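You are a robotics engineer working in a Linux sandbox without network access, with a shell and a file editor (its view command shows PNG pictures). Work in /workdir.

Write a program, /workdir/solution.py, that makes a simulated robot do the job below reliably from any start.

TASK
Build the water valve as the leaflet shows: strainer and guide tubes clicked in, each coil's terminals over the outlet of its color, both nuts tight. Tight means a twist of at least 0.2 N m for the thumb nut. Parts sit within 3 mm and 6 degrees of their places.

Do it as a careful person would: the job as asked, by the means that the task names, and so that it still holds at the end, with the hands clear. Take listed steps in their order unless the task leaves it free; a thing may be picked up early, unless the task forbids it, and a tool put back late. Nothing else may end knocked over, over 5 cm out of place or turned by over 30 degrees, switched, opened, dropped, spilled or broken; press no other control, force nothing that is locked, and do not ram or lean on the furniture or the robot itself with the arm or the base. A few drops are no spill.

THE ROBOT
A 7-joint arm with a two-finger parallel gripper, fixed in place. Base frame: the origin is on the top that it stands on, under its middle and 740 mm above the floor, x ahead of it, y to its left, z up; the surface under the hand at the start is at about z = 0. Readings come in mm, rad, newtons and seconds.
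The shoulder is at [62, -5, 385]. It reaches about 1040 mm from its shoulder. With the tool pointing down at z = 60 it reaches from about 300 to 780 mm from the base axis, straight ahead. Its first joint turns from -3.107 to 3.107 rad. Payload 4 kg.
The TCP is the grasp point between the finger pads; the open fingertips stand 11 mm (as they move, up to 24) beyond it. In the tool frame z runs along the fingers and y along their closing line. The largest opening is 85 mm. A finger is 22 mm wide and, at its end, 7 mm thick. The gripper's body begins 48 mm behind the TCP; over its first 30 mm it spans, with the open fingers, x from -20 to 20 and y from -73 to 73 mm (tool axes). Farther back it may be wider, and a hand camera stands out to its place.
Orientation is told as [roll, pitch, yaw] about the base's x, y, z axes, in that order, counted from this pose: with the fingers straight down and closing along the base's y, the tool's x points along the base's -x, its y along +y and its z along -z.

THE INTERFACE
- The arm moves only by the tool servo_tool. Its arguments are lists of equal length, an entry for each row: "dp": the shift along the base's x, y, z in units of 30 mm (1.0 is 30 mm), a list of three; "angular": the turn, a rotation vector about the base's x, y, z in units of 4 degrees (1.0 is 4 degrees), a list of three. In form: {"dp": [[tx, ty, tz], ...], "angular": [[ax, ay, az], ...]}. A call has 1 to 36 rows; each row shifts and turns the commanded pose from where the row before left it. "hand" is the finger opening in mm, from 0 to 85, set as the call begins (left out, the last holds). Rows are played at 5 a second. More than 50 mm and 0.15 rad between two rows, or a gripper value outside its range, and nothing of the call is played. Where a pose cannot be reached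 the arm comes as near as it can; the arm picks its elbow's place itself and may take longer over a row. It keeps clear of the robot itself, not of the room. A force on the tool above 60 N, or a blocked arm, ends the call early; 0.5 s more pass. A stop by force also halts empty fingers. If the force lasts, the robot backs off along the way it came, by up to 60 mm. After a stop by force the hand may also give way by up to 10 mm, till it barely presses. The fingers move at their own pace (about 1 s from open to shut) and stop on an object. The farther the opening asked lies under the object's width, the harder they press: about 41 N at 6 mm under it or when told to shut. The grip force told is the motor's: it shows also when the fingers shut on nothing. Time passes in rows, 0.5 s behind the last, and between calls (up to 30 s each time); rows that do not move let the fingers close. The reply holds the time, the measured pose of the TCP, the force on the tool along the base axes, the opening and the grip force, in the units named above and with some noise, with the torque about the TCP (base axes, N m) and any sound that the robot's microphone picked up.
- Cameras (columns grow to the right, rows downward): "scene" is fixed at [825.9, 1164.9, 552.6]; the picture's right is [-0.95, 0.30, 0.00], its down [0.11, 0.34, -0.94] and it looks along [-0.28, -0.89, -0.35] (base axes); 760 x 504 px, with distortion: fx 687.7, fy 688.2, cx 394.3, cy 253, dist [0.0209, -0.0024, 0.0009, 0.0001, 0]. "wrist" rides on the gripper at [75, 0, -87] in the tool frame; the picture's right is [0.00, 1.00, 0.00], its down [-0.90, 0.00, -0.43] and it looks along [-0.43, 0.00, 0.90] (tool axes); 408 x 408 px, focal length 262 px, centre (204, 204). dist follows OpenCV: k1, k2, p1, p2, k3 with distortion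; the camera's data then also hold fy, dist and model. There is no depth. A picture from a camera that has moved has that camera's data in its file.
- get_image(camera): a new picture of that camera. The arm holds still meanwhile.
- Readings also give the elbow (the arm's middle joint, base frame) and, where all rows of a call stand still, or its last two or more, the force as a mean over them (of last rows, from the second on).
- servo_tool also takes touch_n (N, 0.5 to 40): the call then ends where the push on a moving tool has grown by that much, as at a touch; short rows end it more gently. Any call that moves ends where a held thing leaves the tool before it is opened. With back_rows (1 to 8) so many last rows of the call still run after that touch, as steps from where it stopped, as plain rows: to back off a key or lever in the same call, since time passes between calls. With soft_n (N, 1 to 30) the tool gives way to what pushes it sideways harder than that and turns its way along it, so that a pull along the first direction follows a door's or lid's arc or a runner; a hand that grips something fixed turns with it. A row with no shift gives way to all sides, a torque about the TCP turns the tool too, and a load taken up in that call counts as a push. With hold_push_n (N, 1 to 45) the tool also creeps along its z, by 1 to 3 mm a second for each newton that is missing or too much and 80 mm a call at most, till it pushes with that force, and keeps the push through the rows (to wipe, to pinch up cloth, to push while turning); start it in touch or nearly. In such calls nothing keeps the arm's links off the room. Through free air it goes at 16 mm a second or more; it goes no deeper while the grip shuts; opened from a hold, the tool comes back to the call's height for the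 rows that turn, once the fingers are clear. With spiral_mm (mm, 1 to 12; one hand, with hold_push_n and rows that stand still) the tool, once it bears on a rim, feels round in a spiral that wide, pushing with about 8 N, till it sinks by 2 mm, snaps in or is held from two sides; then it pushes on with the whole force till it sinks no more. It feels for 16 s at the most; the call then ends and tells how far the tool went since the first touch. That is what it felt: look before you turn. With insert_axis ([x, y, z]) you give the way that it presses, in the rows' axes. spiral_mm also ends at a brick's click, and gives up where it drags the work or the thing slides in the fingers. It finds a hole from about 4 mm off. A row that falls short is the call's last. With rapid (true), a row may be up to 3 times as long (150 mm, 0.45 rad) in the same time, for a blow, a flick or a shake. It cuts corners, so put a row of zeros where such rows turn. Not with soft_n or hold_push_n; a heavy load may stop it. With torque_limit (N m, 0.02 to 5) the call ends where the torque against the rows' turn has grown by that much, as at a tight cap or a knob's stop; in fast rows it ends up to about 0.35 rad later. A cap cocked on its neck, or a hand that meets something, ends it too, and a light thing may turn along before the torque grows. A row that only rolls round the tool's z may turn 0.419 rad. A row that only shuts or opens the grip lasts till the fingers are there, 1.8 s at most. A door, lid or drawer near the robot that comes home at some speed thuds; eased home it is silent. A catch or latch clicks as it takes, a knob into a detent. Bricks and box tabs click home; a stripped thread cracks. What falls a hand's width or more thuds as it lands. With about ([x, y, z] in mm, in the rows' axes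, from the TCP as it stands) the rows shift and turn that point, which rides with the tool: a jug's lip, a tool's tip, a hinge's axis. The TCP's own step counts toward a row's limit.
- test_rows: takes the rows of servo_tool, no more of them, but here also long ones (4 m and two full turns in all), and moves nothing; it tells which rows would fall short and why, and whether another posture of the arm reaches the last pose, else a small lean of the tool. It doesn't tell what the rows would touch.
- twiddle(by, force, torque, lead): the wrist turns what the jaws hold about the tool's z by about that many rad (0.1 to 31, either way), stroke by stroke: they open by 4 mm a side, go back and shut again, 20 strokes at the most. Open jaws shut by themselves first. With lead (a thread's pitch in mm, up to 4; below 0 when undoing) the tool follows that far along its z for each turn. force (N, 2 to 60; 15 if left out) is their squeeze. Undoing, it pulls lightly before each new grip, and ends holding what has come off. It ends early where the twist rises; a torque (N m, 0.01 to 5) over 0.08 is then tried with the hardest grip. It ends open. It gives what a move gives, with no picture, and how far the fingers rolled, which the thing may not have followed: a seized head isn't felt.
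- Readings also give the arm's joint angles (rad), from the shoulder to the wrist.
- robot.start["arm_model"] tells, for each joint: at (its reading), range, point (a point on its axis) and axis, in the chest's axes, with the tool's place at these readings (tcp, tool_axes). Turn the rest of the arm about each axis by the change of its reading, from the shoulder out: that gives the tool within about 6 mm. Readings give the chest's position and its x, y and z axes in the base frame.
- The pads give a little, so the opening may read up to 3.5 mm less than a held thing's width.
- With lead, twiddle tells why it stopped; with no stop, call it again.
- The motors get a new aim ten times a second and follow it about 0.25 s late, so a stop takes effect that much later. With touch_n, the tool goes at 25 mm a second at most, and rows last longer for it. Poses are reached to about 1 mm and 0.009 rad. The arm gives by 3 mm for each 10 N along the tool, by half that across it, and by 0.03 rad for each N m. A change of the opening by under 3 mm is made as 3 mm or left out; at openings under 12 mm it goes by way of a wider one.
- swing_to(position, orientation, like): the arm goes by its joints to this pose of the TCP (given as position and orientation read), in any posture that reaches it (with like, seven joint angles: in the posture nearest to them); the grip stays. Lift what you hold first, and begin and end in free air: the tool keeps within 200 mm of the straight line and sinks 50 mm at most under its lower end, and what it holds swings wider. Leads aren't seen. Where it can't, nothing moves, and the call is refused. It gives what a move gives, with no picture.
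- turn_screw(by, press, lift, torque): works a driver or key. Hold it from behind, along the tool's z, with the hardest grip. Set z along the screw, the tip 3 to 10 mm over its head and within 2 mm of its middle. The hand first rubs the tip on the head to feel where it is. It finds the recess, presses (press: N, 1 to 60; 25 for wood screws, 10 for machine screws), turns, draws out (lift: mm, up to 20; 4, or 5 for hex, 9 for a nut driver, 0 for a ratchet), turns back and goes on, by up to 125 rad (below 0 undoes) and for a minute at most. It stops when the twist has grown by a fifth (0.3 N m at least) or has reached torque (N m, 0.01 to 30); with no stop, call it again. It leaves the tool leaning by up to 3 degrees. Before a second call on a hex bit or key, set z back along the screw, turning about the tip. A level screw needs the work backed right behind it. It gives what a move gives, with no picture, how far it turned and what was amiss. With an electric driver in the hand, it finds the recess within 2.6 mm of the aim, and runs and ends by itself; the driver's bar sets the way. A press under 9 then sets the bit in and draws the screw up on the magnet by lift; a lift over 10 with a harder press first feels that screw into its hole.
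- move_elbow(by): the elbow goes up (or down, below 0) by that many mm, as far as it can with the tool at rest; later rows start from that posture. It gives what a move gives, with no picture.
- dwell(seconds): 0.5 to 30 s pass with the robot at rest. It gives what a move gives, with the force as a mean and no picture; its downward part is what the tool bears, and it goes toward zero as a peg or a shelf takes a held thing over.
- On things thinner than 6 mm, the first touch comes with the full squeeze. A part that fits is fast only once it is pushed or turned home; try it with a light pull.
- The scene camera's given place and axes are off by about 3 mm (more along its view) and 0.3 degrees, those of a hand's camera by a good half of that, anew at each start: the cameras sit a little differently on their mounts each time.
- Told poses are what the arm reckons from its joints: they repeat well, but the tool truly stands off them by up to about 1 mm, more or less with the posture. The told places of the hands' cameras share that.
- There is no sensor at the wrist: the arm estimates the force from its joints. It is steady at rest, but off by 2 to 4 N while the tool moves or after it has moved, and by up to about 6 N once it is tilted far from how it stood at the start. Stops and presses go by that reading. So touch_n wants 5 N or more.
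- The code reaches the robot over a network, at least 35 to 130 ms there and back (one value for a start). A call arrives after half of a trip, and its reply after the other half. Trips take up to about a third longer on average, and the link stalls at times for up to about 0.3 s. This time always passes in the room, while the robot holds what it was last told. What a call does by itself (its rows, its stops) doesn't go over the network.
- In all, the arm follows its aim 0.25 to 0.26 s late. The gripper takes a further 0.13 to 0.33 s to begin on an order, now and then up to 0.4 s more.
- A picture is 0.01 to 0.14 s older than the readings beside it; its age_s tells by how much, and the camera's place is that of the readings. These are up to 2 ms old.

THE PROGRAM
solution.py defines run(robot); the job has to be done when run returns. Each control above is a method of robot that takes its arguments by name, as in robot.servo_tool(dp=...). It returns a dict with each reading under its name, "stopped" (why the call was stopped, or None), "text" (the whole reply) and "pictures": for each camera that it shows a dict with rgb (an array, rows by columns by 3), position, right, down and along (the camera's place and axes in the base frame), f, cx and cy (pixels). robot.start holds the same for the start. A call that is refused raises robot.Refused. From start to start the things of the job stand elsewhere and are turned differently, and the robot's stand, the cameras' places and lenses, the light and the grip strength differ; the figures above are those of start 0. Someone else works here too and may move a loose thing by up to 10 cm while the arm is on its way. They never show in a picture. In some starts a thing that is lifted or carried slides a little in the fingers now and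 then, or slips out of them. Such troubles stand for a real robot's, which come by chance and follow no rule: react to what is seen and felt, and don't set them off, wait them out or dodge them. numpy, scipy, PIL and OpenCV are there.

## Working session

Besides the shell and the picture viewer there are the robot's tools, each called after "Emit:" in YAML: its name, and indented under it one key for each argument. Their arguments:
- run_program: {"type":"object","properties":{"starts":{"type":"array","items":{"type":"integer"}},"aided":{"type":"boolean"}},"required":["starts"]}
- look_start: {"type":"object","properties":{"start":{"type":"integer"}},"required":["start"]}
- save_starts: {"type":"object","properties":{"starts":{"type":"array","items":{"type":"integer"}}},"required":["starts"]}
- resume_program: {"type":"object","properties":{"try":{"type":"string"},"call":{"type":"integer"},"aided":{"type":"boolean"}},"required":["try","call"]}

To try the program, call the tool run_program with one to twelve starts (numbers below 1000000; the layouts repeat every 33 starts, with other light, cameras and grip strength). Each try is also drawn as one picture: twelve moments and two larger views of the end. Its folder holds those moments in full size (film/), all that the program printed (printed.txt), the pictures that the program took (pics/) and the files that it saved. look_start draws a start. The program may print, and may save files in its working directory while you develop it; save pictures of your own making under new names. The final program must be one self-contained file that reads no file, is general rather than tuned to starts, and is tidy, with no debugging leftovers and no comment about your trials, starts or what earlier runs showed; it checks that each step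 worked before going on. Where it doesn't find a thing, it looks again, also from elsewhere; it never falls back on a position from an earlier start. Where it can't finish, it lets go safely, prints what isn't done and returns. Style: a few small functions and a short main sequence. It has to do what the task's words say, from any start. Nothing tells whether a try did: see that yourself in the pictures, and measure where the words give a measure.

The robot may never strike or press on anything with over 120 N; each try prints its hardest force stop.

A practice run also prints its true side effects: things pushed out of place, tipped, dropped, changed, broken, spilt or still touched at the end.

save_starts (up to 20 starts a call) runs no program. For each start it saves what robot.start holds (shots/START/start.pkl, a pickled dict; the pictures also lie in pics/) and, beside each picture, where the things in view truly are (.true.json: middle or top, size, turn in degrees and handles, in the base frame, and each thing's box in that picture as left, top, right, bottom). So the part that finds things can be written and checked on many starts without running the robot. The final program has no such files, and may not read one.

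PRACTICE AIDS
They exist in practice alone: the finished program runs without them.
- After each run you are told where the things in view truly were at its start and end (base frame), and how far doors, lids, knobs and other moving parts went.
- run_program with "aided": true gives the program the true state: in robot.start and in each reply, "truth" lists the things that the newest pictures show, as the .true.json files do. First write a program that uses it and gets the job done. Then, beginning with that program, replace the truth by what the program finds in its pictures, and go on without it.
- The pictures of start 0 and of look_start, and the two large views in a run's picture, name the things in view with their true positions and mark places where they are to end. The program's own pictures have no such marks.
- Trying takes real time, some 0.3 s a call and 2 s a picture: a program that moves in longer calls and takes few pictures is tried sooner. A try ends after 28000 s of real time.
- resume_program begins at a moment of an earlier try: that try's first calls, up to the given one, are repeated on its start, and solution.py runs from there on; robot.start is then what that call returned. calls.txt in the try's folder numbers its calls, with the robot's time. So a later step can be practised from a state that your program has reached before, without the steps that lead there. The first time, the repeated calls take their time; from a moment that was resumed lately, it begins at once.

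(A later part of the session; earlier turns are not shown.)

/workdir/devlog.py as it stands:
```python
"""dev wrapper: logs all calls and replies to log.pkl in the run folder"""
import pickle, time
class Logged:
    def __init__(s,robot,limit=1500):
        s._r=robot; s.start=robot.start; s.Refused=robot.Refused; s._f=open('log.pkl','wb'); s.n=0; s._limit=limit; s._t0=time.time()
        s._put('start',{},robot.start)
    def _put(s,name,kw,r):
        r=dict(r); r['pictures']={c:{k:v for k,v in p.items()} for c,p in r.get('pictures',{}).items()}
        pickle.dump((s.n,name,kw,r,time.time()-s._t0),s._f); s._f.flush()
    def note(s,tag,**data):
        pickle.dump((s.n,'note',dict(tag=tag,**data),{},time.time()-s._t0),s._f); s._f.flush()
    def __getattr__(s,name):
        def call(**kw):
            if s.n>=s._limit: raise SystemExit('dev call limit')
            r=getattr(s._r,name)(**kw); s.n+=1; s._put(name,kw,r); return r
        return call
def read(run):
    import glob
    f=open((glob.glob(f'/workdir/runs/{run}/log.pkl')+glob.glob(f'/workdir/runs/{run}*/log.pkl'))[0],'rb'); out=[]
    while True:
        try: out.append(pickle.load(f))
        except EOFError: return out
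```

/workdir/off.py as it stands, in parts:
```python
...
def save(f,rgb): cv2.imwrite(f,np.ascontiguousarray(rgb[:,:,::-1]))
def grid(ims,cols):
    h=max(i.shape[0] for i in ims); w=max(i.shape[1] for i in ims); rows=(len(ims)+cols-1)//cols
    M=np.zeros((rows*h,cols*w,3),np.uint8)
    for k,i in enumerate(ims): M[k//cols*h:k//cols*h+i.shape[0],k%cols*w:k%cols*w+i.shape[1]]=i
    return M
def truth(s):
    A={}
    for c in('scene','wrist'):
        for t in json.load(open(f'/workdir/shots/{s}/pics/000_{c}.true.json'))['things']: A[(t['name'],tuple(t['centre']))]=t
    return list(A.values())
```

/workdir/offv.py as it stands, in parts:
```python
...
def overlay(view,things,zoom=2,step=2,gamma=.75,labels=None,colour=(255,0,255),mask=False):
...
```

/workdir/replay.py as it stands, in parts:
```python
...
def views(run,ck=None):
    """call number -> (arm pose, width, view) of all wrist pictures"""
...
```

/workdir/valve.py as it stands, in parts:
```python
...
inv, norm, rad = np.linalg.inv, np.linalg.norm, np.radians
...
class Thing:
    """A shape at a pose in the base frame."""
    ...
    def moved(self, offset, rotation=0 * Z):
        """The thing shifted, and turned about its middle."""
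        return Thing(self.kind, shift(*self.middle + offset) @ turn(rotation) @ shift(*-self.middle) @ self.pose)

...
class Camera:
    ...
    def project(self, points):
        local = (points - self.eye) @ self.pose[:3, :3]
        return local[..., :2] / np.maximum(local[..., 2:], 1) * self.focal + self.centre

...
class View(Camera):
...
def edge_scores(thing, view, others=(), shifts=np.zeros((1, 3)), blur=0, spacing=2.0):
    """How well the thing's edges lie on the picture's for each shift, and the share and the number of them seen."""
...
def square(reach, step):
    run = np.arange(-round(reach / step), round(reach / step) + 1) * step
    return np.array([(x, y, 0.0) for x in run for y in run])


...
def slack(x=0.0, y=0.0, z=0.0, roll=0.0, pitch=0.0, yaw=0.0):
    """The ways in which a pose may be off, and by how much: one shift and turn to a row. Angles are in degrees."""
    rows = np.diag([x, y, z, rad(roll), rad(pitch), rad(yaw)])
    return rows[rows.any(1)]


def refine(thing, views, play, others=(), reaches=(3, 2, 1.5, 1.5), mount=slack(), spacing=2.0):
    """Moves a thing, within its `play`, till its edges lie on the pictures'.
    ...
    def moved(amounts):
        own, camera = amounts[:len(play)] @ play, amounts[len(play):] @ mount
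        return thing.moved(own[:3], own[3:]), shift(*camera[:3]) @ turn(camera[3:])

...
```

```bash
cd /workdir; cat src/60_survey.py src/70_work.py solution.py dev.py replay.py tmp/v.py; cat devhooks.py
```

```text
# ---------------------------------------------------------------- looking round

def overhead(arm, point, height, spin):
    """The tool straight down at a height over a point, spun from where the last joint is at its middle."""
    return shift(*point[:2], height) @ turn(Z * (heading(point - arm.joints.shoulder) + spin + np.pi)) @ DOWN


def set_up(arm):
    """Finds the valve and the leaflet, and learns from the valve how the hand's camera truly sits."""
    scene = View(arm.robot.start["pictures"]["scene"])
    valve = find_valve(scene)
    leaflet = valve and find_beside(valve, "leaflet", (0, 195), scene)
    if not leaflet:
        raise Trouble("the valve and its leaflet were not found")
    things, views, fits = Bench(valve, leaflet).things, [], []
    away = valve.middle - arm.joints.shoulder
    over = arm.joints.shoulder + away * max(1, 280 / norm(away[:2]))
    for spin in np.array([2, 0, -2]) * np.sign(arm.angles[6]):
        way = arm.plan(overhead(arm, over, 150, spin), hand_skin(85), things)
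        if way:
            arm.travel(way)
            views.append(arm.view())
            guesses = [valve.moved(0, Z * yaw) for yaw in rad([-2, 0, 2])]
            fits.append(clearest(best_shifts(guesses, views[-1], square(16, 1.5))[:2], views[-1], slack(5, 5, yaw=3)))
    fits = [fit for fit in fits if fit]
    if not fits:
        raise Trouble("the hand's camera does not show the valve")
    middle = fits[0].moved(np.mean([fit.middle for fit in fits], axis=0) - fits[0].middle)
    close, arm.offset = refine(middle, views, slack(10, 10, yaw=3), reaches=(5, 3, 2, 1.5, 1.5, 1.5),
                               mount=slack(2, 2, 2, 0.3, 0.3, 0.3))
    bench = Bench(close, Thing("leaflet", close.pose @ inv(valve.pose) @ leaflet.pose))
    views = [view.at(view.pose @ arm.offset) for view in views]
    floor = bench.cells * (1, 1, 0)
    bench.wood = np.median(np.vstack([sample(view.chroma, view.project(floor[bench.coverage(view) > 0.5])) for view in views]), 0)
    for view in views:
        bench.take_in(view)
    return bench


def survey(arm, bench, done, height=230):
    """Takes pictures of the field, where least of it has been seen, till `done` or nothing is left to see."""
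    poses = [overhead(arm, point, height, spin) for point in bench.cells[::5] for spin in np.arange(-2.5, 2.6, 1)]
    poses = [pose for pose in poses if arm.joints.within_reach(pose)
             and clearance(apply(pose, hand_skin(85)[::5]), bench.fixed) > 25]
    view = arm.view()
    bench.take_in(view)
    gains = np.array([bench.coverage(view.at(pose @ inv(arm.pose) @ view.pose)) for pose in poses])
    for _ in range(16):
        gain = gains @ 0.2 ** bench.seen
        if done(gain.max()):
            return
        best = np.argsort(-gain / [1 + way_cost(arm, arm.pose, pose) for pose in poses])[:12]
        arm.travel(next(filter(None, (arm.plan(poses[i], hand_skin(85), bench.things) for i in best)), None), hand=85.0)
        bench.take_in(arm.view())


def all_found(bench, gain):
    return gain < 3 or gain < 14 and all(bench.missing(kind, 0.06) <= 0 for kind in PARTS)


def candidates(bench, kind):
    """The loose parts of a kind: the clearly seen ones first, and of those the nearest to the valve."""
    return sorted((part for part in bench.loose if part.kind == kind),
                  key=lambda part: (-min(part.evidence, 0.1), norm(part.middle - bench.valve.middle)))


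def relocate(part, view, others):
    """The part as a close picture shows it, or None where it is not at its place."""
    yaws = range(0, 360, 10) if "coil" in part.kind else range(-12, 13, 4) if has_heading(part) else (0,)
    guesses = best_shifts([part.moved(0, Z * yaw) for yaw in rad(yaws)], view, square(9, 1), others)[:2]
    play = slack(2, 2, 2, 4, 4, 4) if part.tilt > 0.3 else slack(2, 2, 0.3, yaw=4 * has_heading(part))
    fits = [refine(guess, [view], play, others)[0] for guess in guesses]
    score, found = max(((match(fit, view, others)[0], fit) for fit in fits), key=lambda pair: pair[0], default=(0, None))
    return found if score > PARTS[part.kind].least - 0.05 else None


# ---------------------------------------------------------------- handling parts

def approach(arm, bench, part, move):
    """Goes to the part and looks at it closely. True if it lies as the move was planned for."""
    arm.travel(move.way, hand=move.grip.opening)
    view = arm.view()
    view.tell_paints(bench.wood)
    found = relocate(part, view, bench.besides(part))
    bench.forget(part, 0 if found else 160)
    if not found:
        print(f"the {part.kind} is not where it was seen")
        bench.take_in(view)
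        return False
    same = norm(found.middle - part.middle) < 6 and norm(rotation_between(part.pose, found.pose)) < 0.25
    part.pose = found.pose
    bench.add(part)
    bench.take_in(view)
    return same and room_cost(part.pose @ move.grip.take, move.grip.width, move.grip.opening, bench.besides(part)) < np.inf


def take(arm, bench, part, grip):
    """Closes the fingers on the part. Returns the grip as it came out."""
    goal = part.pose @ grip.take
    arm.move(goal @ shift(z=12 - BACK))
    if arm.move(goal, touch_n=8):
        arm.move(raised(arm.pose, 1.5))
    arm.set_fingers(max(grip.width - 6, 0))
    bench.forget(part)
    if arm.reading["finger_force"] < 2 or arm.width > grip.width + 2:
        raise Trouble(f"the fingers did not close on the {part.kind}")
    off = inv(goal) @ arm.pose
    return grip._replace(tool=grip.tool @ shift(off[0, 3], 0, off[2, 3]) @ turn(Y * rotation_between(np.eye(4), off)[1]))


def let_go(arm, grip):
    arm.set_fingers(grip.width + 9)
    arm.move(arm.pose @ shift(z=-BACK))


def set_down(arm, bench, kind, grip, place):
    goal = place @ grip.rest @ grip.tool
    arm.travel(arm.plan(raised(goal, 15), carried(grip, kind), bench.things))
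    arm.move(raised(goal, -3), touch_n=6)
    part = Thing(kind, shift(*(arm.pose @ inv(goal) @ place)[:2, 3] - place[:2, 3]) @ place @ grip.rest)
    let_go(arm, grip)
    bench.add(part)


def sight(arm, bench, kind, grip):
    """The valve and the tool's pose in the held part's frame, as one picture shows them."""
    view, axes = arm.view(), np.kron(np.eye(2), arm.pose[:3, :3].T)
    part = Thing(kind, arm.pose @ inv(grip.tool))
    part = refine(part, [view], slack(0.7, 0.3, 0.3, 0.3, 0.5, 0.5 * has_heading(part)) @ axes, bench.things)[0]
    valve = refine(bench.valve, [view], slack(1.5, 1.5, 1, 0.2, 0.2, 0.3), [part, *bench.built, *bench.loose])[0]
    return valve, inv(part.pose) @ arm.pose


def insert(arm, bench, step, grip, place):
    arm.travel(arm.plan(raised(place @ grip.tool, step.entry + HOVER), carried(grip, step.kind), bench.things))
    valve, tool = sight(arm, bench, step.kind, grip)
    seated = valve.pose @ inv(bench.valve.pose) @ place @ tool
    arm.move(raised(seated, step.entry + 3))
    DEV("aimed", arm, seated)
    arm.move(raised(seated, -1), touch_n=7)
    DEV("lowered", arm, seated)
    if step.kind in ("strainer", "tube"):
        arm.play([arm.pose] * 4, hold_push_n=45, spiral_mm=2.5, insert_axis=[0, 0, -1])
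    elif arm.pose[2, 3] > seated[2, 3] + 2.5:
        arm.play([arm.pose] * 4, hold_push_n=10, spiral_mm=2.5, insert_axis=[0, 0, -1])
    DEV("pressed", arm, seated)
    if step.kind == "nut":
        for _ in range(3):
            arm.call("twiddle", by=31, force=20, torque=0.3, lead=1)
            DEV("twiddled", arm, seated)
            if "rose" in arm.reading["text"] or "tight" in arm.reading["text"]:
                break
    let_go(arm, grip)
    bench.built.append(Thing(step.kind, place))
    arm.view()


def do_step(arm, bench, step):
    for _ in range(8):
        parts = candidates(bench, step.kind)
        if not parts:
            survey(arm, bench, lambda gain: gain < 3 or candidates(bench, step.kind))
            continue
        part = parts[0]
        fitting = plan_fitting(arm, bench, part, step)
        move = fitting or plan_layover(arm, bench, part)
        if not move:
            raise Trouble(f"there is no way to take the {part.kind}")
        if approach(arm, bench, part, move):
            grip = take(arm, bench, part, move.grip)
            if fitting:
                return insert(arm, bench, step, grip, move.place)
            set_down(arm, bench, part.kind, grip, move.place)
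    raise Trouble(f"the {step.kind} could not be fitted")
import sys; sys.path.insert(0,'/workdir')
import dev as D, valve as M, traceback
from valve import *
def run(robot):
    S=D.resumed(robot); robot=D.begin(robot)
    if S: robot.start={**robot.start,**S['model']}
    arm=Arm(robot)
    try:
        if S: bench=D.restore(S,arm)
        else:
            bench=M.set_up(arm); D.say('offset',arm.offset[:3,3],np.degrees(rotation_between(np.eye(4),arm.offset)).round(2))
            M.survey(arm,bench,lambda gain:all_found(bench,gain))
            D.say('found',[D.T(t)+' e%.2f'%t.evidence for t in bench.loose])
        for step in STEPS[len(bench.built):]:
            arm.call('dwell',seconds=.5); D.checkpoint(arm,bench); D.say('=== STEP',step.kind,step.place)
            M.do_step(arm,bench,step)
    except Exception:
        traceback.print_exc(); traceback.print_exc(file=D.F)
"""dev harness: logging, checkpoints, resume"""
import sys,time,pickle,os,traceback,glob,types
import valve as M
from valve import *
import devlog
np.set_printoptions(suppress=True,linewidth=200,precision=1)
STD=('time','position','orientation','ft_force','moment','width','finger_force','joint angles','elbow','chest position','chest axes','mean force',"joints allow a turn about the tool's z of")
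R=None; F=None
def say(*a):
    print('[%d %.0fs]'%(R.n,R.time),*a,file=F,flush=True)
def extra(r): return ' / '.join(l for l in r.get('text','').split('\n') if l.split(':')[0] not in STD)
class Robot(devlog.Logged):
    time=0
    def _put(s,name,kw,r):
        super()._put(name,kw,r); s.time=r.get('time',s.time)
        if R and name!='get_image' and (extra(r) or r.get('stopped')): say('   ',name,{k:v for k,v in kw.items() if k not in('dp','angular','like','position','orientation')},'->',extra(r)[:330])
def DEV(tag,arm,seated=None):
    e=(arm.pose[:3,3]-seated[:3,3]) if seated is not None else ''
    say(tag,e,np.degrees(rotation_between(seated,arm.pose)) if seated is not None else '','F',arm.reading['ft_force'],'w',arm.width,arm.reading['finger_force'])
M.DEV=DEV
def T(t): return '%s%s t%.0f'%(t.kind,t.middle.round(0),np.degrees(t.tilt)) if t is not None else None
def wrapf(name,after):
    f=getattr(M,name)
    def g(*a,**k):
        t0=time.time(); r=f(*a,**k)
        try: after(r,time.time()-t0,*a,**k)
        except Exception: traceback.print_exc(file=F)
        return r
    setattr(M,name,g)
def state(arm,bench):
    return dict(offset=arm.offset,valve=bench.valve.pose,leaflet=bench.fixed[1].pose,wood=bench.wood,seen=bench.seen,built=[(t.kind,t.pose) for t in bench.built],guesses=[(t.kind,t.pose,t.evidence) for t in bench.guesses])
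def restore(S,arm):
    arm.offset=S['offset']; b=Bench(Thing('valve',S['valve']),Thing('leaflet',S['leaflet'])); b.wood=S['wood']; b.seen=S['seen']; b.built=[Thing(*t) for t in S['built']]
    for k,p,e in S['guesses']: t=Thing(k,p); t.evidence=e; b.guesses.append(t)
    b.choose(); return b
def hooks():
    import devhooks; devhooks.install(sys.modules[__name__])
def begin(robot,limit=900):
    global R,F
    F=open('dev.txt','w'); R=Robot(robot,limit); M.print=lambda *a: (say('PRINT',*a),print(*a)); hooks(); return R
def resumed(robot):
    """the checkpoint that fits this start, if it is a resumed one"""
    st=robot.start
    if st.get('time',0)<1: return None
    for f in sorted(glob.glob('/workdir/runs/*/ck_*.pkl'),reverse=True):
        S=pickle.load(open(f,'rb'))
        if norm(np.array(S['position'])-st['position'])<.8 and abs(S['time']-st['time'])<8 and abs(np.array(S['q'])-st['joint angles']).max()<.01: return S
    raise SystemExit('no checkpoint')
def checkpoint(arm,bench):
    S=state(arm,bench); S.update(position=arm.reading['position'],q=arm.angles,time=arm.reading['time'],model={k:R.start[k] for k in('arm_model','chest position')})
    pickle.dump(S,open('ck_%04d.pkl'%R.n,'wb'))
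"""replay a logged run offline from a checkpoint: replay(run, call) -> arm, bench"""
import sys,os,pickle,glob,types
import dev as D, valve as M, devlog
from offv import *
class End(BaseException): pass
class Fake:
    Refused=KeyError
    def __init__(s,L,n):
        s.L={m:(name,kw,r) for m,name,kw,r,t in L if name!='note'}; s.n=n; s.start={**s.L[0][2],**s.L[n][2]}; s.time=0
    def note(s,*a,**k): pass
    def __getattr__(s,name):
        def call(**kw):
            s.n+=1
            if s.n not in s.L or s.L[s.n][0]!=name: raise End(f'{s.n} {name} vs {s.L.get(s.n,[0])[0]}')
            r=s.L[s.n][2]; s.time=r.get('time',s.time); return r
        return call
def replay(run,n=0,quiet=False):
    R=Fake(devlog.read(run),n); D.R=R; D.F=open(os.devnull,'w') if quiet else sys.stdout; 
    if not hasattr(D,'hooked'): D.hooks(); D.hooked=1
    if not n: return R,Arm(R),None
    S=pickle.load(open(f'/workdir/runs/{run}/ck_{n:04d}.pkl','rb')); R.start.update(S['model']); arm=Arm(R); return R,arm,D.restore(S,arm)
def views(run,ck=None):
    """call number -> (arm pose, width, view) of all wrist pictures"""
    L=devlog.read(run); S=pickle.load(open(sorted(glob.glob(f'/workdir/runs/{run}/ck_*.pkl'))[0],'rb'))
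    arm=Arm(types.SimpleNamespace(start={**L[0][3],**S['model']})); arm.offset=S['offset']; out={}
    for n,name,kw,r,t in L:
        if 'position' in r: arm.reading=r
        if 'wrist' in r.get('pictures',{}): v=arm.view(r['pictures']['wrist']); v.tell_paints(S['wood']); v.tool=arm.pose; v.width=arm.width; out[n]=v
    return out
from replay import *
run=sys.argv[1]; V=views(run); ims=[]
L=devlog.read(run); S=pickle.load(open(sorted(glob.glob(f'/workdir/runs/{run}/ck_*.pkl'))[0],'rb'))
notes={}
for n,name,kw,r,t in L:
    if name=='note': notes.setdefault(n,[]).append(kw)
for n in map(int,sys.argv[2].split(',')):
    v=V[n]; th=[]
    for k in notes.get(n,[]):
        if k['tag']=='sight': th+=[Thing('valve',k['valve']),Thing(k['kind'],k['pose']@inv(k['tool']))]
        if k['tag']=='relocate': th+=[Thing(k['kind'],k['after'] if k['after'] is not None else k['before'])]
        if k['tag']=='show': th+=[Thing(*t) for t in k['things']]
    if len(sys.argv)>4: th=[]
    z=float(sys.argv[3]) if len(sys.argv)>3 else 3; im=overlay(v,th,zoom=z,step=5)
    c=(v.project(apply(v.tool,[0,0,45.]))*z).astype(int); h=210
    y0=int(np.clip(c[1]-h,0,im.shape[0]-2*h)); x0=int(np.clip(c[0]-h,0,im.shape[1]-2*h))
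    im=im[y0:y0+2*h,x0:x0+2*h].copy() if z>1.1 else im; cv2.putText(im,str(n),(4,16),0,.6,(255,255,0),2); ims.append(im)
off.save('tmp/a.png',off.grid(ims,min(len(ims),3)))
from valve import *
def install(D):
    say,T,R=D.say,D.T,D.R
    def reloc(r,dt,part,view,others):
        R.note('relocate',kind=part.kind,before=part.pose,after=None if r is None else r.pose,cam=view.pose)
        say('relocate',T(part),'->',None if r is None else ((r.middle-part.middle).round(1),np.degrees(rotation_between(part.pose,r.pose)).round(0),'score %.2f'%match(r,view,others)[0]))
    D.wrapf('relocate',reloc)
    def plan(r,dt,arm,bench,part,places,height,tilt=0,fitting=False):
        g=r and r.grip
        say('plan',T(part),'fit' if fitting else 'tilt%d'%tilt,'%.0fs'%dt,g and 'lean %.0f/%.0f w%.0f/%.0f tcp%s'%(np.degrees(lean_of(part.pose@g.take)),np.degrees(lean_of(g.rest@g.tool)),g.width,g.opening,g.tool[:3,3].round(0)))
    D.wrapf('plan_move',plan)
    def take(r,dt,arm,bench,part,grip): say('took',part.kind,'w',arm.width,'f',arm.reading['finger_force'],'off',(inv(part.pose@grip.take)@arm.pose)[:3,3].round(1))
    D.wrapf('take',take)
    def sight(r,dt,arm,bench,kind,grip):
        valve,tool=r; R.note('sight',kind=kind,valve=valve.pose,tool=tool,tool0=grip.tool,pose=arm.pose,**{'offset':arm.offset})
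        d=inv(tool)@grip.tool
        say('sight valve',(valve.pose[:3,3]-bench.valve.pose[:3,3]).round(1),np.degrees(rotation_between(bench.valve.pose,valve.pose)).round(1),'part(tool axes)',(inv(tool)[:3,3]-inv(grip.tool)[:3,3]).round(1),np.degrees(rotation_between(np.eye(4),d)).round(1),'w',arm.width)
    D.wrapf('sight',sight)
```

```bash
cd /workdir; grep -v '^ \|^Trace' runs/013_start0/dev.txt | sed 's/; the commanded pose.*//' | cut -c1-230 | head -150
```

```text
[1 276s] === STEP tube (-46.0, 0, 31.2)
[1 276s] plan tube[366. 116.  13.] t103 tilt0 1s lean 48/55 w14/32 tcp[ 0. 17. 42.]
[5 286s] relocate tube[366. 116.  13.] t103 -> (array([ 2.3,  3.4, -0.1]), array([ 1.,  2., -4.]), 'score 0.71')
[8 294s] took tube w 14.8 f 26.2 off [-0.5 -1.   0.1]
[15 310s] plan tube[471. 180.  25.] t0 fit 1s lean 0/0 w14/32 tcp[ 0.  0. 42.]
[20 319s] relocate tube[471. 180.  25.] t0 -> (array([-0.6,  0.7,  0.1]), array([0., 0., 0.]), 'score 0.55')
[23 325s] took tube w 14.8 f 40.5 off [ 0.7  0.1 -0.1]
[27 331s] sight valve [ 0.4 -0.2  0.6] [-0.2  0.   0.1] part(tool axes) [-0.9 -0.  -0. ] [ 0.  -0.3  0. ] w 14.8
[28 332s] aimed [-0.8 -0.4 44.3] [ 0.1  0.2 -0.1] F [0.1, -0.8, 1.6] w 14.8 41.0
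[29 335s]     servo_tool {'touch_n': 7} -> heard: snap / stopped in row 2: the force on the tool changed by as much as was asked
[29 335s] lowered [ 0.2 -0.1  1.6] [ 0.2 -0.  -0.1] F [1.6, -1.2, -0.5] w 14.8 40.9
[30 352s]     servo_tool {'hold_push_n': 45, 'spiral_mm': 2.5, 'insert_axis': [0, 0, -1]} -> the tool went since the first touch: [0.2, 0.1, -0.3]
[30 352s] pressed [0.4 0.  1.3] [ 0.3 -0.1  1.1] F [0.1, -2.7, 8.4] w 14.3 41.1
[34 356s] === STEP tube (0.0, 0, 31.2)
[34 356s] plan tube[577. 232.  13.] t103 tilt0 1s lean 48/55 w14/32 tcp[ 0. 17. 42.]
[39 365s] relocate tube[577. 232.  13.] t103 -> (array([-1.5,  0.1, -0.3]), array([ 0.,  0., -2.]), 'score 0.49')
[42 370s] took tube w 14.8 f 40.8 off [1.1 0.3 0.1]
[47 383s]     servo_tool {'touch_n': 6} -> stopped in row 1: the force on the tool changed by as much as was asked
[49 385s] plan tube[491. 201.  25.] t0 fit 1s lean 0/0 w14/32 tcp[ 0.  0. 42.]
[53 392s] relocate tube[491. 201.  25.] t0 -> (array([-0.6, -0.3,  0. ]), array([0., 0., 0.]), 'score 0.55')
[56 397s] took tube w 14.8 f 25.5 off [-0.3 -0.7 -0.2]
[60 402s] sight valve [0.  0.  0.4] [-0.2  0.1 -0. ] part(tool axes) [ 0.  -0.4  0. ] [ 0.1 -0.1 -0. ] w 14.8
[61 403s] aimed [-0.1  0.4 43.1] [0.1 0.1 0. ] F [1.3, -0.9, 0.7] w 14.8 24.8
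[62 406s]     servo_tool {'touch_n': 7} -> stopped in row 2: the force on the tool changed by as much as was asked
[62 406s] lowered [0.5 0.3 2.8] [ 0.1  0.1 -0.1] F [0.5, -2.4, 0.1] w 14.8 24.7
[63 423s]     servo_tool {'hold_push_n': 45, 'spiral_mm': 2.5, 'insert_axis': [0, 0, -1]} -> the tool went since the first touch: [0.0, 0.1, -0.2]
[63 423s] pressed [0.5 0.4 2.4] [-0.1 -0.3  1. ] F [0.4, -1.0, 8.1] w 14.8 25.0
[67 427s] === STEP tube (46.0, 0, 31.2)
[67 427s] plan tube[733.  63.  13.] t103 tilt0 0s None
[67 427s] plan tube[733.  63.  13.] t103 tilt103 0s lean 2/2 w14/32 tcp[ 0. 20. 33.]
[71 434s] relocate tube[733.  63.  13.] t103 -> (array([ 0.7, -0.6,  0.3]), array([ 1., -1.,  3.]), 'score 0.62')
[74 439s] took tube w 14.8 f 25.0 off [ 0.5 -0.3  0.9]
[78 448s]     servo_tool {'touch_n': 6} -> stopped in row 1: the force on the tool changed by as much as was asked
[80 450s] plan tube[492. 202.  13.] t103 tilt0 1s lean 48/55 w14/32 tcp[ 0. 17. 42.]
[85 459s] relocate tube[492. 202.  13.] t103 -> (array([-1.8,  0.2,  0. ]), array([1., 1., 0.]), 'score 0.69')
[88 464s] took tube w 14.8 f 40.6 off [-0.1  0.3  0.6]
[95 480s] plan tube[492. 201.  25.] t0 fit 1s lean 0/0 w14/32 tcp[ 0.  0. 42.]
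[100 488s] relocate tube[492. 201.  25.] t0 -> (array([-0.9,  1. ,  0.1]), array([0., 0., 0.]), 'score 0.57')
[103 493s] took tube w 14.8 f 24.8 off [ 0.1 -0.1  0.8]
[107 499s] sight valve [-0.1 -0.1  0.3] [-0.2  0.1 -0.1] part(tool axes) [ 0.3 -0.1  0. ] [0.  0.1 0. ] w 14.8
[108 500s] aimed [ 0.4  0.9 43.2] [ 0.3  0.  -0.1] F [1.0, -1.6, 1.2] w 14.8 25.5
[109 502s]     servo_tool {'touch_n': 7} -> stopped in row 2: the force on the tool changed by as much as was asked
[109 502s] lowered [0.6 0.  2.9] [-0.3 -0.3 -0.1] F [0.2, -0.6, 3.5] w 14.3 34.0
[110 511s]     servo_tool {'hold_push_n': 45, 'spiral_mm': 2.5, 'insert_axis': [0, 0, -1]} -> the tool went since the first touch: [1.2, 0.5, -2.6] / heard: snap / stopped in row 4: it sank and bears again, or is held from two sid
[110 511s] pressed [ 1.7 -0.1 -0.1] [0.1 1.3 0.9] F [1.1, -1.1, 0.2] w 14.3 41.1
[114 514s] === STEP blue coil (-46.0, 0, 47.2)
[114 514s] plan blue coil[ 412. -180.   14.] t0 fit 1s lean 0/0 w30/48 tcp[ 0.  0. 38.]
[118 519s] relocate blue coil[ 412. -180.   14.] t0 -> (array([-0.3, -0.2, -0.1]), array([  0.,   0., 111.]), 'score 0.70')
[118 519s] plan blue coil[ 411. -180.   14.] t0 fit 0s lean 0/0 w30/48 tcp[ 0.  0. 38.]
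[121 526s] relocate blue coil[ 411. -180.   14.] t0 -> (array([ 0.1, -0. , -0. ]), array([ 0.,  0., -0.]), 'score 0.72')
[124 531s] took blue coil w 30.0 f 35.3 off [-0.6  0.4  0.1]
[128 538s] sight valve [-0.1  0.1  0.1] [ 0.1  0.1 -0. ] part(tool axes) [-0.3 -0.6 -0.1] [-0.2  0.1 -0. ] w 30.0
[129 539s] aimed [ 0.2 -0.1 37. ] [ 0.2  0.2 -0.1] F [0.9, -0.9, 0.6] w 30.0 35.3
[130 541s]     servo_tool {'touch_n': 7} -> stopped in row 1: the force on the tool changed by as much as was asked
[130 541s] lowered [-0.5  0.3  1.2] [ 0.1 -0.2  0.1] F [1.2, -0.4, 2.4] w 30.0 35.2
[130 541s] pressed [-0.5  0.3  1.2] [ 0.1 -0.2  0.1] F [1.2, -0.4, 2.4] w 30.0 35.2
[134 544s] === STEP green coil (0.0, 0, 47.2)
[134 544s] plan green coil[260. -51.  14.] t0 fit 0s lean 10/10 w30/48 tcp[ 3. -0. 40.]
[138 550s] relocate green coil[260. -51.  14.] t0 -> (array([ 0.4, -0.5, -0.1]), array([  -0.,   -0., -108.]), 'score 0.74')
[138 550s] plan green coil[261. -52.  14.] t0 fit 0s lean 20/20 w30/48 tcp[-5.  0. 42.]
[142 556s] relocate green coil[261. -52.  14.] t0 -> (array([-0.2,  0.4, -0. ]), array([  0.,   0., 100.]), 'score 0.78')
[142 556s] plan green coil[260. -51.  14.] t0 fit 0s lean 10/10 w30/48 tcp[ 3. -0. 40.]
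[146 563s] relocate green coil[260. -51.  14.] t0 -> (array([-0.3, -0.1, -0. ]), array([ -0.,  -0., -91.]), 'score 0.73')
[146 563s] plan green coil[260. -51.  14.] t0 fit 0s lean 20/20 w30/48 tcp[-5.  0. 42.]
[150 571s] relocate green coil[260. -51.  14.] t0 -> (array([0.1, 0.1, 0. ]), array([ 0.,  0., 80.]), 'score 0.79')
[150 571s] plan green coil[260. -51.  14.] t0 fit 0s lean 10/10 w30/48 tcp[ 3. -0. 40.]
[153 578s] relocate green coil[260. -51.  14.] t0 -> (array([ 0.1, -0.4, -0.1]), array([  0.,   0., -90.]), 'score 0.74')
[153 578s] plan green coil[260. -52.  14.] t0 fit 0s lean 15/15 w30/48 tcp[-4.  0. 41.]
[157 586s] relocate green coil[260. -52.  14.] t0 -> (array([-0.3,  0.5, -0. ]), array([  0.,   0., 110.]), 'score 0.77')
[157 586s] plan green coil[260. -51.  13.] t0 fit 0s lean 10/10 w30/48 tcp[ 3. -0. 40.]
[161 593s] relocate green coil[260. -51.  13.] t0 -> (array([ 0.1, -0.3, -0. ]), array([ -0.,  -0., -90.]), 'score 0.79')
[161 593s] plan green coil[260. -51.  13.] t0 fit 1s lean 30/30 w30/48 tcp[-8.  0. 41.]
[164 601s] relocate green coil[260. -51.  13.] t0 -> (array([ 0.6,  0.5, -0.1]), array([ 0.,  0., 70.]), 'score 0.79')
valve.Trouble: the green coil could not be fitted
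```

```bash
cd /workdir; python3 tmp/v.py 013_start0 138,142,146,150,157,164 2.5; ls runs/013_start0 runs/013_start0/film | head -50
```

```text
runs/013_start0:
calls.txt
ck_0001.pkl
ck_0034.pkl
ck_0067.pkl
ck_0114.pkl
ck_0134.pkl
dev.txt
film
film.png
log.pkl
pics
printed.txt
solution.py

runs/013_start0/film:
00_139s.png
01_156s.png
02_187s.png
03_213s.png
04_236s.png
05_279s.png
06_310s.png
07_373s.png
08_423s.png
09_470s.png
10_553s.png
11_601s.png
```

View /workdir/tmp/a.png

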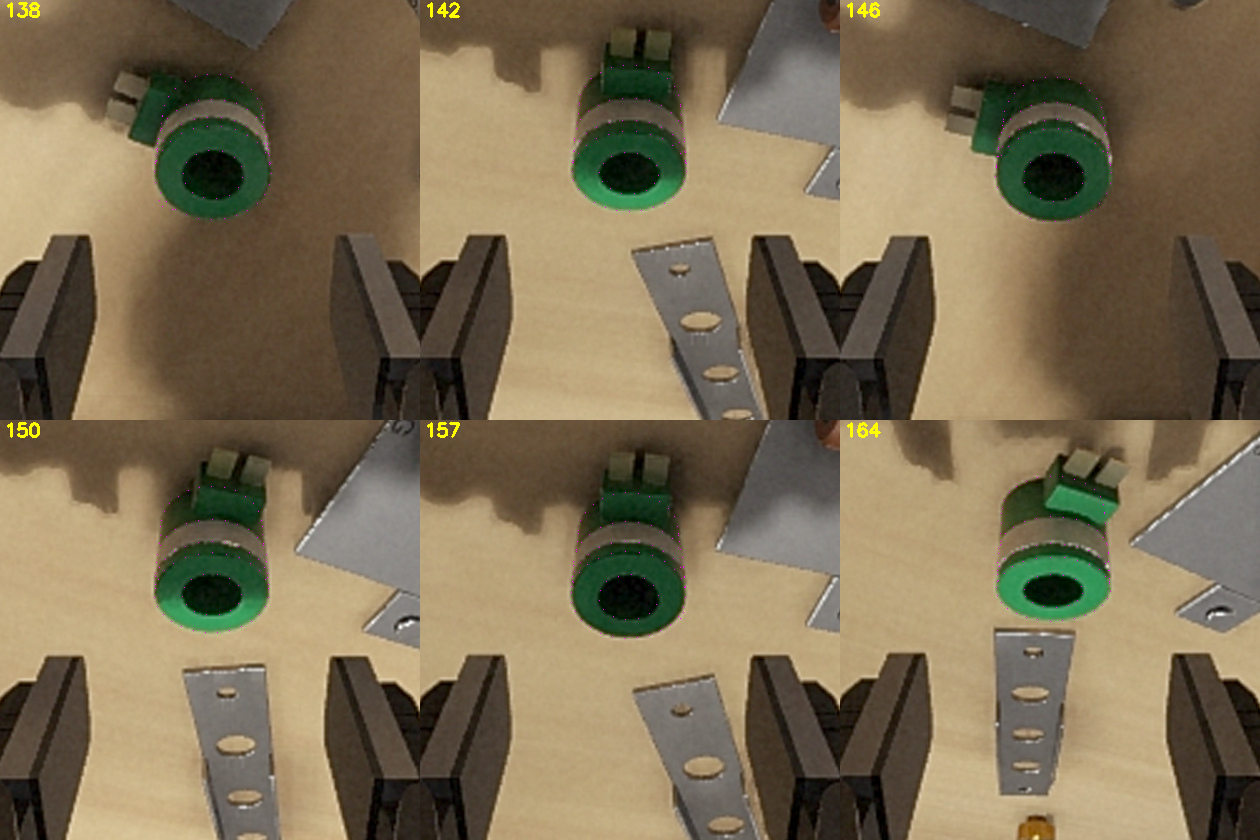

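```bash
cd /workdir; cat offv.py | head -60; cat > tmp/c1.py <<'E'
from replay import *
run='013_start0'; V=views(run); L=devlog.read(run)
notes={}
for n,name,kw,r,t in L:
    if name=='note': notes.setdefault(n,[]).append(kw)
ims=[]
for n in (118,121,138,142,150,164):
    v=V[n]; k=[k for k in notes[n] if k['tag']=='relocate'][0]
    p=Thing(k['kind'],k['after'])
    out=[]
    for yaw in range(0,360,10):
        g=p.moved(0,Z*rad(yaw)); s,sh,c=edge_scores(g,v,(),square(1,1),1.0,3.0); s0=edge_scores(g,v,(),square(1,.5))
        out.append((yaw,s.max(),c,(s.max()-.15)*c,s0[0].max(),s0[2],(s0[0].max()-.15)*s0[2]))
    o=np.array(out); print(n); np.set_printoptions(precision=2); print(o[np.argsort(-o[:,3])[:4]]); print(o[np.argsort(-o[:,6])[:3]])
    g=p.moved(0,Z*rad(o[o[:,6].argmax(),0])); g=refine(g,[v],slack(2,2,.3,yaw=4))[0]
    z=5; im=overlay(v,[g],zoom=z,step=2); c=(v.project(g.middle)*z).astype(int); ims.append(im[c[1]-220:c[1]+200,c[0]-210:c[0]+210].copy())
off.save('tmp/a.png',off.grid(ims,3))
E
python3 tmp/c1.py
```

```text
from valve import *
import off,pickle
KIND={'diaphragm':'diaphragm','valve plunger':'plunger','guide tube':'tube','inlet strainer':'strainer','thumb nut':'nut','blue coil':'blue coil','green coil':'green coil','brown coil':'brown coil','coil yoke':'yoke'}
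np.set_printoptions(suppress=True,linewidth=170,precision=2)
def true_thing(t):
    k=KIND[t['name']]
    return Thing(k,shift(*t['centre'])@turn(Z*rad(t['yaw']))@turn(X*rad(t['tilt']))@shift(0,3.6 if 'coil' in k else 0,-t['size'][2]/2))
def start(s): return pickle.load(open(f'/workdir/shots/{s}/start.pkl','rb'))
def trues(s): return [true_thing(t) for t in off.truth(s%33) if t['name'] in KIND]
def overlay(view,things,zoom=2,step=2,gamma=.75,labels=None,colour=(255,0,255),mask=False):
    im=cv2.resize(view.rgb,None,fx=zoom,fy=zoom,interpolation=cv2.INTER_CUBIC); im=(255*np.clip(im/255,0,1)**gamma).astype(np.uint8)
    if mask:
        m=cv2.resize(view.free,None,fx=zoom,fy=zoom,interpolation=cv2.INTER_NEAREST); im[cv2.morphologyEx(m,cv2.MORPH_GRADIENT,np.ones((2,2)))>0]=(0,255,0)
    for i,t in enumerate(things):
        P,_=t.shape.outline(apply(inv(t.pose),view.eye),step*view.pixel_size(t.middle)); uv=(view.project(apply(t.pose,P))+.5)*zoom-.5
        for q in uv[(abs(uv)<5000).all(1)]: cv2.circle(im,(int(round(q[0])),int(round(q[1]))),0 if zoom<3 else 1,colour,-1)
        if labels and len(uv) and (abs(uv)<5000).all(): cv2.putText(im,labels[i],(int(uv[:,0].max()),int(uv[:,1].min())),0,.4,(0,255,255))
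    return im
def pose_of(r): return shift(*r['position'])@turn(Rotation.from_euler('xyz',r['orientation']).as_rotvec())@DOWN
import devlog,types
def survey(run):
    """world things, offset and the calibrated wrist views of a logged run"""
    L=devlog.read(run); W=[kw for n,name,kw,r,t in L if name=='note' and kw['tag']=='world'][0]
    arm=Arm(types.SimpleNamespace(start=L[0][3])); arm.offset=W['offset']; views=[]
    for n,name,kw,r,t in L:
        if 'position' in r: arm.reading=r
        if 'wrist' in r.get('pictures',{}): views.append(arm.view(r['pictures']['wrist']))
    return [Thing(*t) for t in W['things']],arm,views
118
[[  0.     0.59 213.    92.81   0.7  325.   179.48]
 [120.     0.55 199.    79.17   0.64 305.   148.28]
 [200.     0.55 200.    79.09   0.64 304.   148.12]
 [110.     0.53 202.    77.64   0.63 307.   146.82]]
[[  0.     0.59 213.    92.81   0.7  325.   179.48]
 [120.     0.55 199.    79.17   0.64 305.   148.28]
 [200.     0.55 200.    79.09   0.64 304.   148.12]]
121
[[  0.     0.59 202.    89.01   0.72 306.   174.16]
 [130.     0.58 200.    85.65   0.66 304.   156.15]
 [ 70.     0.61 182.    83.39   0.69 280.   152.07]
 [ 50.     0.57 199.    82.83   0.65 303.   151.62]]
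[[  0.     0.59 202.    89.01   0.72 306.   174.16]
 [130.     0.58 200.    85.65   0.66 304.   156.15]
 [110.     0.6  183.    82.66   0.69 282.   153.32]]
138
[[260.     0.53 212.    80.52   0.64 316.   155.17]
 [ 30.     0.63 166.    79.39   0.76 245.   150.45]
 [ 10.     0.63 164.    78.6    0.76 246.   150.17]
 [ 20.     0.64 161.    78.48   0.77 240.   149.33]]
[[260.     0.53 212.    80.52   0.64 316.   155.17]
 [ 30.     0.63 166.    79.39   0.76 245.   150.45]
 [ 10.     0.63 164.    78.6    0.76 246.   150.17]]
142
[[160.     0.51 218.    77.59   0.67 326.   168.23]
 [  0.     0.6  163.    74.14   0.78 243.   154.11]
 [340.     0.6  162.    73.26   0.79 243.   154.49]
 [ 10.     0.6  164.    73.09   0.77 246.   153.06]]
[[160.     0.51 218.    77.59   0.67 326.   168.23]
 [340.     0.6  162.    73.26   0.79 243.   154.49]
 [350.     0.6  160.    72.38   0.79 242.   154.28]]
150
[[ 20.     0.61 162.    74.04   0.79 243.   155.13]
 [180.     0.49 218.    73.99   0.63 324.   155.04]
 [  0.     0.61 162.    73.84   0.79 242.   154.84]
 [ 30.     0.6  164.    73.68   0.78 245.   154.3 ]]
[[350.     0.6  164.    73.62   0.78 247.   155.47]
 [ 10.     0.6  160.    72.62   0.79 243.   155.43]
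 [ 20.     0.61 162.    74.04   0.79 243.   155.13]]
164
[[180.     0.55 211.    83.82   0.68 320.   168.33]
 [  0.     0.63 163.    77.75   0.79 247.   159.17]
 [ 30.     0.63 163.    77.5    0.8  245.   158.11]
 [ 10.     0.63 162.    77.24   0.79 248.   159.32]]
[[180.     0.55 211.    83.82   0.68 320.   168.33]
 [ 10.     0.63 162.    77.24   0.79 248.   159.32]
 [ 20.     0.63 160.    76.34   0.79 248.   159.26]]
```

View /workdir/tmp/a.png

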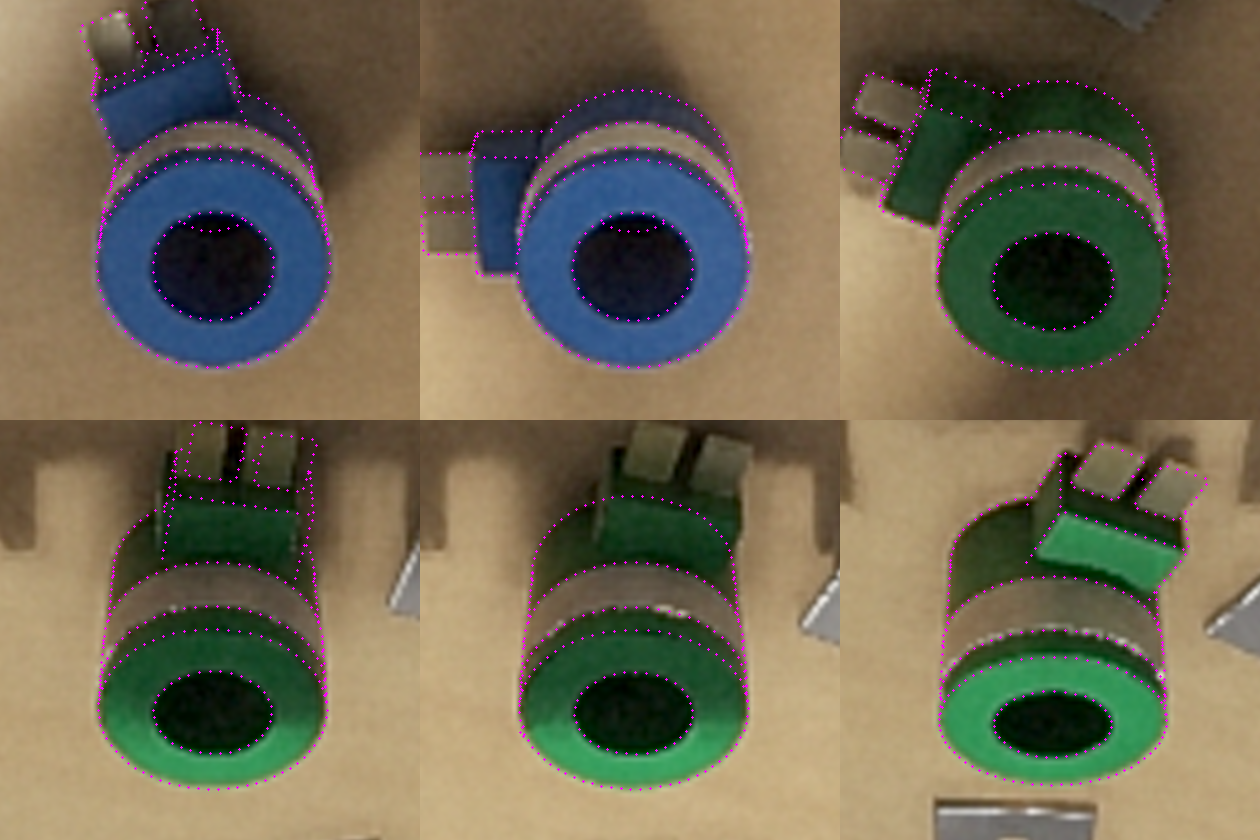

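```bash
cd /workdir; grep 'servo_tool' runs/013_start0/dev.txt | cut -c1-520 | sed -n '1,2p;4,5p;8,9p'; grep 'servo_tool' runs/010_start0/dev.txt | cut -c1-520 | head -4; python3 - <<'E'
import off
seen=set()
for t in off.truth(0):
    if t['name'] not in seen: seen.add(t['name']); print({k:v for k,v in t.items() if k!='box'})
E
cat devlog.py; ls runs; head -c 1500 runs/013_start0/calls.txt
```

```text
[29 335s]     servo_tool {'touch_n': 7} -> heard: snap / stopped in row 2: the force on the tool changed by as much as was asked; the commanded pose now lies on the row's line, as far along as the tool got
[30 352s]     servo_tool {'hold_push_n': 45, 'spiral_mm': 2.5, 'insert_axis': [0, 0, -1]} -> the tool went since the first touch: [0.2, 0.1, -0.3]
[62 406s]     servo_tool {'touch_n': 7} -> stopped in row 2: the force on the tool changed by as much as was asked; the commanded pose now lies on the row's line, as far along as the tool got
[63 423s]     servo_tool {'hold_push_n': 45, 'spiral_mm': 2.5, 'insert_axis': [0, 0, -1]} -> the tool went since the first touch: [0.0, 0.1, -0.2]
[110 511s]     servo_tool {'hold_push_n': 45, 'spiral_mm': 2.5, 'insert_axis': [0, 0, -1]} -> the tool went since the first touch: [1.2, 0.5, -2.6] / heard: snap / stopped in row 4: it sank and bears again, or is held from two sides; the commanded pose is now the measured one
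[130 541s]     servo_tool {'touch_n': 7} -> stopped in row 1: the force on the tool changed by as much as was asked; the commanded pose now lies on the row's line, as far along as the tool got
[2 8s]     servo_tool {} -> joints allow a turn about the tool's z of: [6.283, -2.269]
[5 16s]     servo_tool {} -> joints allow a turn about the tool's z of: [4.363, -4.363]
[8 23s]     servo_tool {} -> joints allow a turn about the tool's z of: [2.269, -6.283]
[12 64s]     servo_tool {'hand': 85.0} -> joints allow a turn about the tool's z of: [2.094, -5.236]
{'name': 'diaphragm', 'centre': [486.0, 93.0, 8.0], 'size': [24.0, 24.0, 15.0], 'yaw': -96.0, 'tilt': 0, 'foot_top_z': [0.0, 15.0]}
{'name': 'valve plunger', 'centre': [392.0, 190.0, 17.0], 'size': [10.0, 10.0, 34.0], 'yaw': -34.0, 'tilt': 0, 'foot_top_z': [0.0, 34.0]}
{'name': 'blue coil', 'centre': [414.0, -177.0, 14.0], 'size': [30.0, 37.0, 28.0], 'yaw': 140.0, 'tilt': 0, 'foot_top_z': [0.0, 28.0]}
{'name': 'green coil', 'centre': [262.0, -48.0, 14.0], 'size': [30.0, 37.0, 28.0], 'yaw': 143.0, 'tilt': 0, 'foot_top_z': [0.0, 28.0]}
{'name': 'brown coil', 'centre': [364.0, -413.0, 14.0], 'size': [30.0, 37.0, 28.0], 'yaw': -120.0, 'tilt': 0, 'foot_top_z': [0.0, 28.0]}
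{'name': 'coil yoke', 'centre': [215.0, -207.0, 7.0], 'size': [196.0, 30.0, 14.0], 'yaw': 75.0, 'tilt': 0, 'foot_top_z': [0.0, 14.0]}
{'name': 'guide tube', 'centre': [367.0, 119.0, 12.0], 'size': [35.0, 33.0, 50.0], 'yaw': -122.0, 'tilt': 103, 'foot_top_z': [-9.0, 34.0]}
{'name': 'thumb nut', 'centre': [313.0, -275.0, 9.0], 'size': [25.0, 24.0, 17.0], 'yaw': -61.0, 'tilt': 0, 'foot_top_z': [0.0, 17.0]}
{'name': 'inlet strainer', 'centre': [309.0, 29.0, 14.0], 'size': [26.0, 25.0, 28.0], 'yaw': -166.0, 'tilt': 0, 'foot_top_z': [0.0, 28.0]}
"""dev wrapper: logs all calls and replies to log.pkl in the run folder"""
import pickle, time
class Logged:
    def __init__(s,robot,limit=1500):
        s._r=robot; s.start=robot.start; s.Refused=robot.Refused; s._f=open('log.pkl','wb'); s.n=0; s._limit=limit; s._t0=time.time()
        s._put('start',{},robot.start)
    def _put(s,name,kw,r):
        r=dict(r); r['pictures']={c:{k:v for k,v in p.items()} for c,p in r.get('pictures',{}).items()}
        pickle.dump((s.n,name,kw,r,time.time()-s._t0),s._f); s._f.flush()
    def note(s,tag,**data):
        pickle.dump((s.n,'note',dict(tag=tag,**data),{},time.time()-s._t0),s._f); s._f.flush()
    def __getattr__(s,name):
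        def call(**kw):
            if s.n>=s._limit: raise SystemExit('dev call limit')
            r=getattr(s._r,name)(**kw); s.n+=1; s._put(name,kw,r); return r
        return call
def read(run):
    import glob
    f=open((glob.glob(f'/workdir/runs/{run}/log.pkl')+glob.glob(f'/workdir/runs/{run}*/log.pkl'))[0],'rb'); out=[]
    while True:
        try: out.append(pickle.load(f))
        except EOFError: return out
002_start1
004_start14
005_start0
006_start1
007_start1
008_start16
008_start17
008_start3
008_start30
009_start9
010_start0
011_start0
012_start0
013_start0
1 7.4 s swing_to
2 8.1 s servo_tool
3 8.2 s get_image
4 15.0 s swing_to
5 15.7 s servo_tool
6 15.8 s get_image
7 22.6 s swing_to
8 23.3 s servo_tool
9 23.4 s get_image
10 51.4 s get_image
11 63.2 s swing_to
12 64.0 s servo_tool
13 64.0 s get_image
14 79.4 s swing_to
15 80.2 s servo_tool
16 80.2 s get_image
17 87.2 s swing_to
18 90.7 s swing_to
19 91.4 s servo_tool
20 91.5 s get_image
21 96.1 s swing_to
22 96.8 s servo_tool
23 96.8 s get_image
24 101.3 s swing_to
25 104.9 s swing_to
26 105.6 s servo_tool
27 105.7 s get_image
28 107.1 s dwell
29 108.2 s dwell
30 113.0 s swing_to
31 114.7 s servo_tool
32 114.7 s get_image
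33 117.8 s servo_tool
34 119.8 s servo_tool
35 121.4 s servo_tool
36 122.6 s servo_tool
37 124.3 s swing_to
38 125.3 s servo_tool
39 125.3 s get_image
40 126.3 s servo_tool
41 127.7 s servo_tool
42 136.4 s servo_tool
43 137.6 s servo_tool
44 138.5 s servo_tool
45 138.6 s get_image
46 139.6 s dwell
47 140.7 s dwell
48 142.5 s servo_tool
49 144.1 s swing_to
50 145.3 s servo_tool
51 145.3 s get_image
52 146.6 s servo_tool
53 148.6 s servo_tool
54 150.7 s servo_tool
55 152.8 s servo_tool
56 154.2 s swing_to
57 155.7 s servo_tool
58 155.8 s get_image
59 156.7 s servo_tool
60 157.7 s servo_tool
61 159.2 s servo_tool
62 160.2 s servo_tool
63 160.2 s get_image
64 161.3 s dwell
65 164.2 s swing_to
66 165.4 s servo_tool
67 165.4 s get_image
68 167.0 s servo_tool
69 169.1 s servo_tool
70 170.4 s servo_tool
71 171.9 s servo_tool
72 174.4 s swing_to
73 175.4 s servo_tool
74
```

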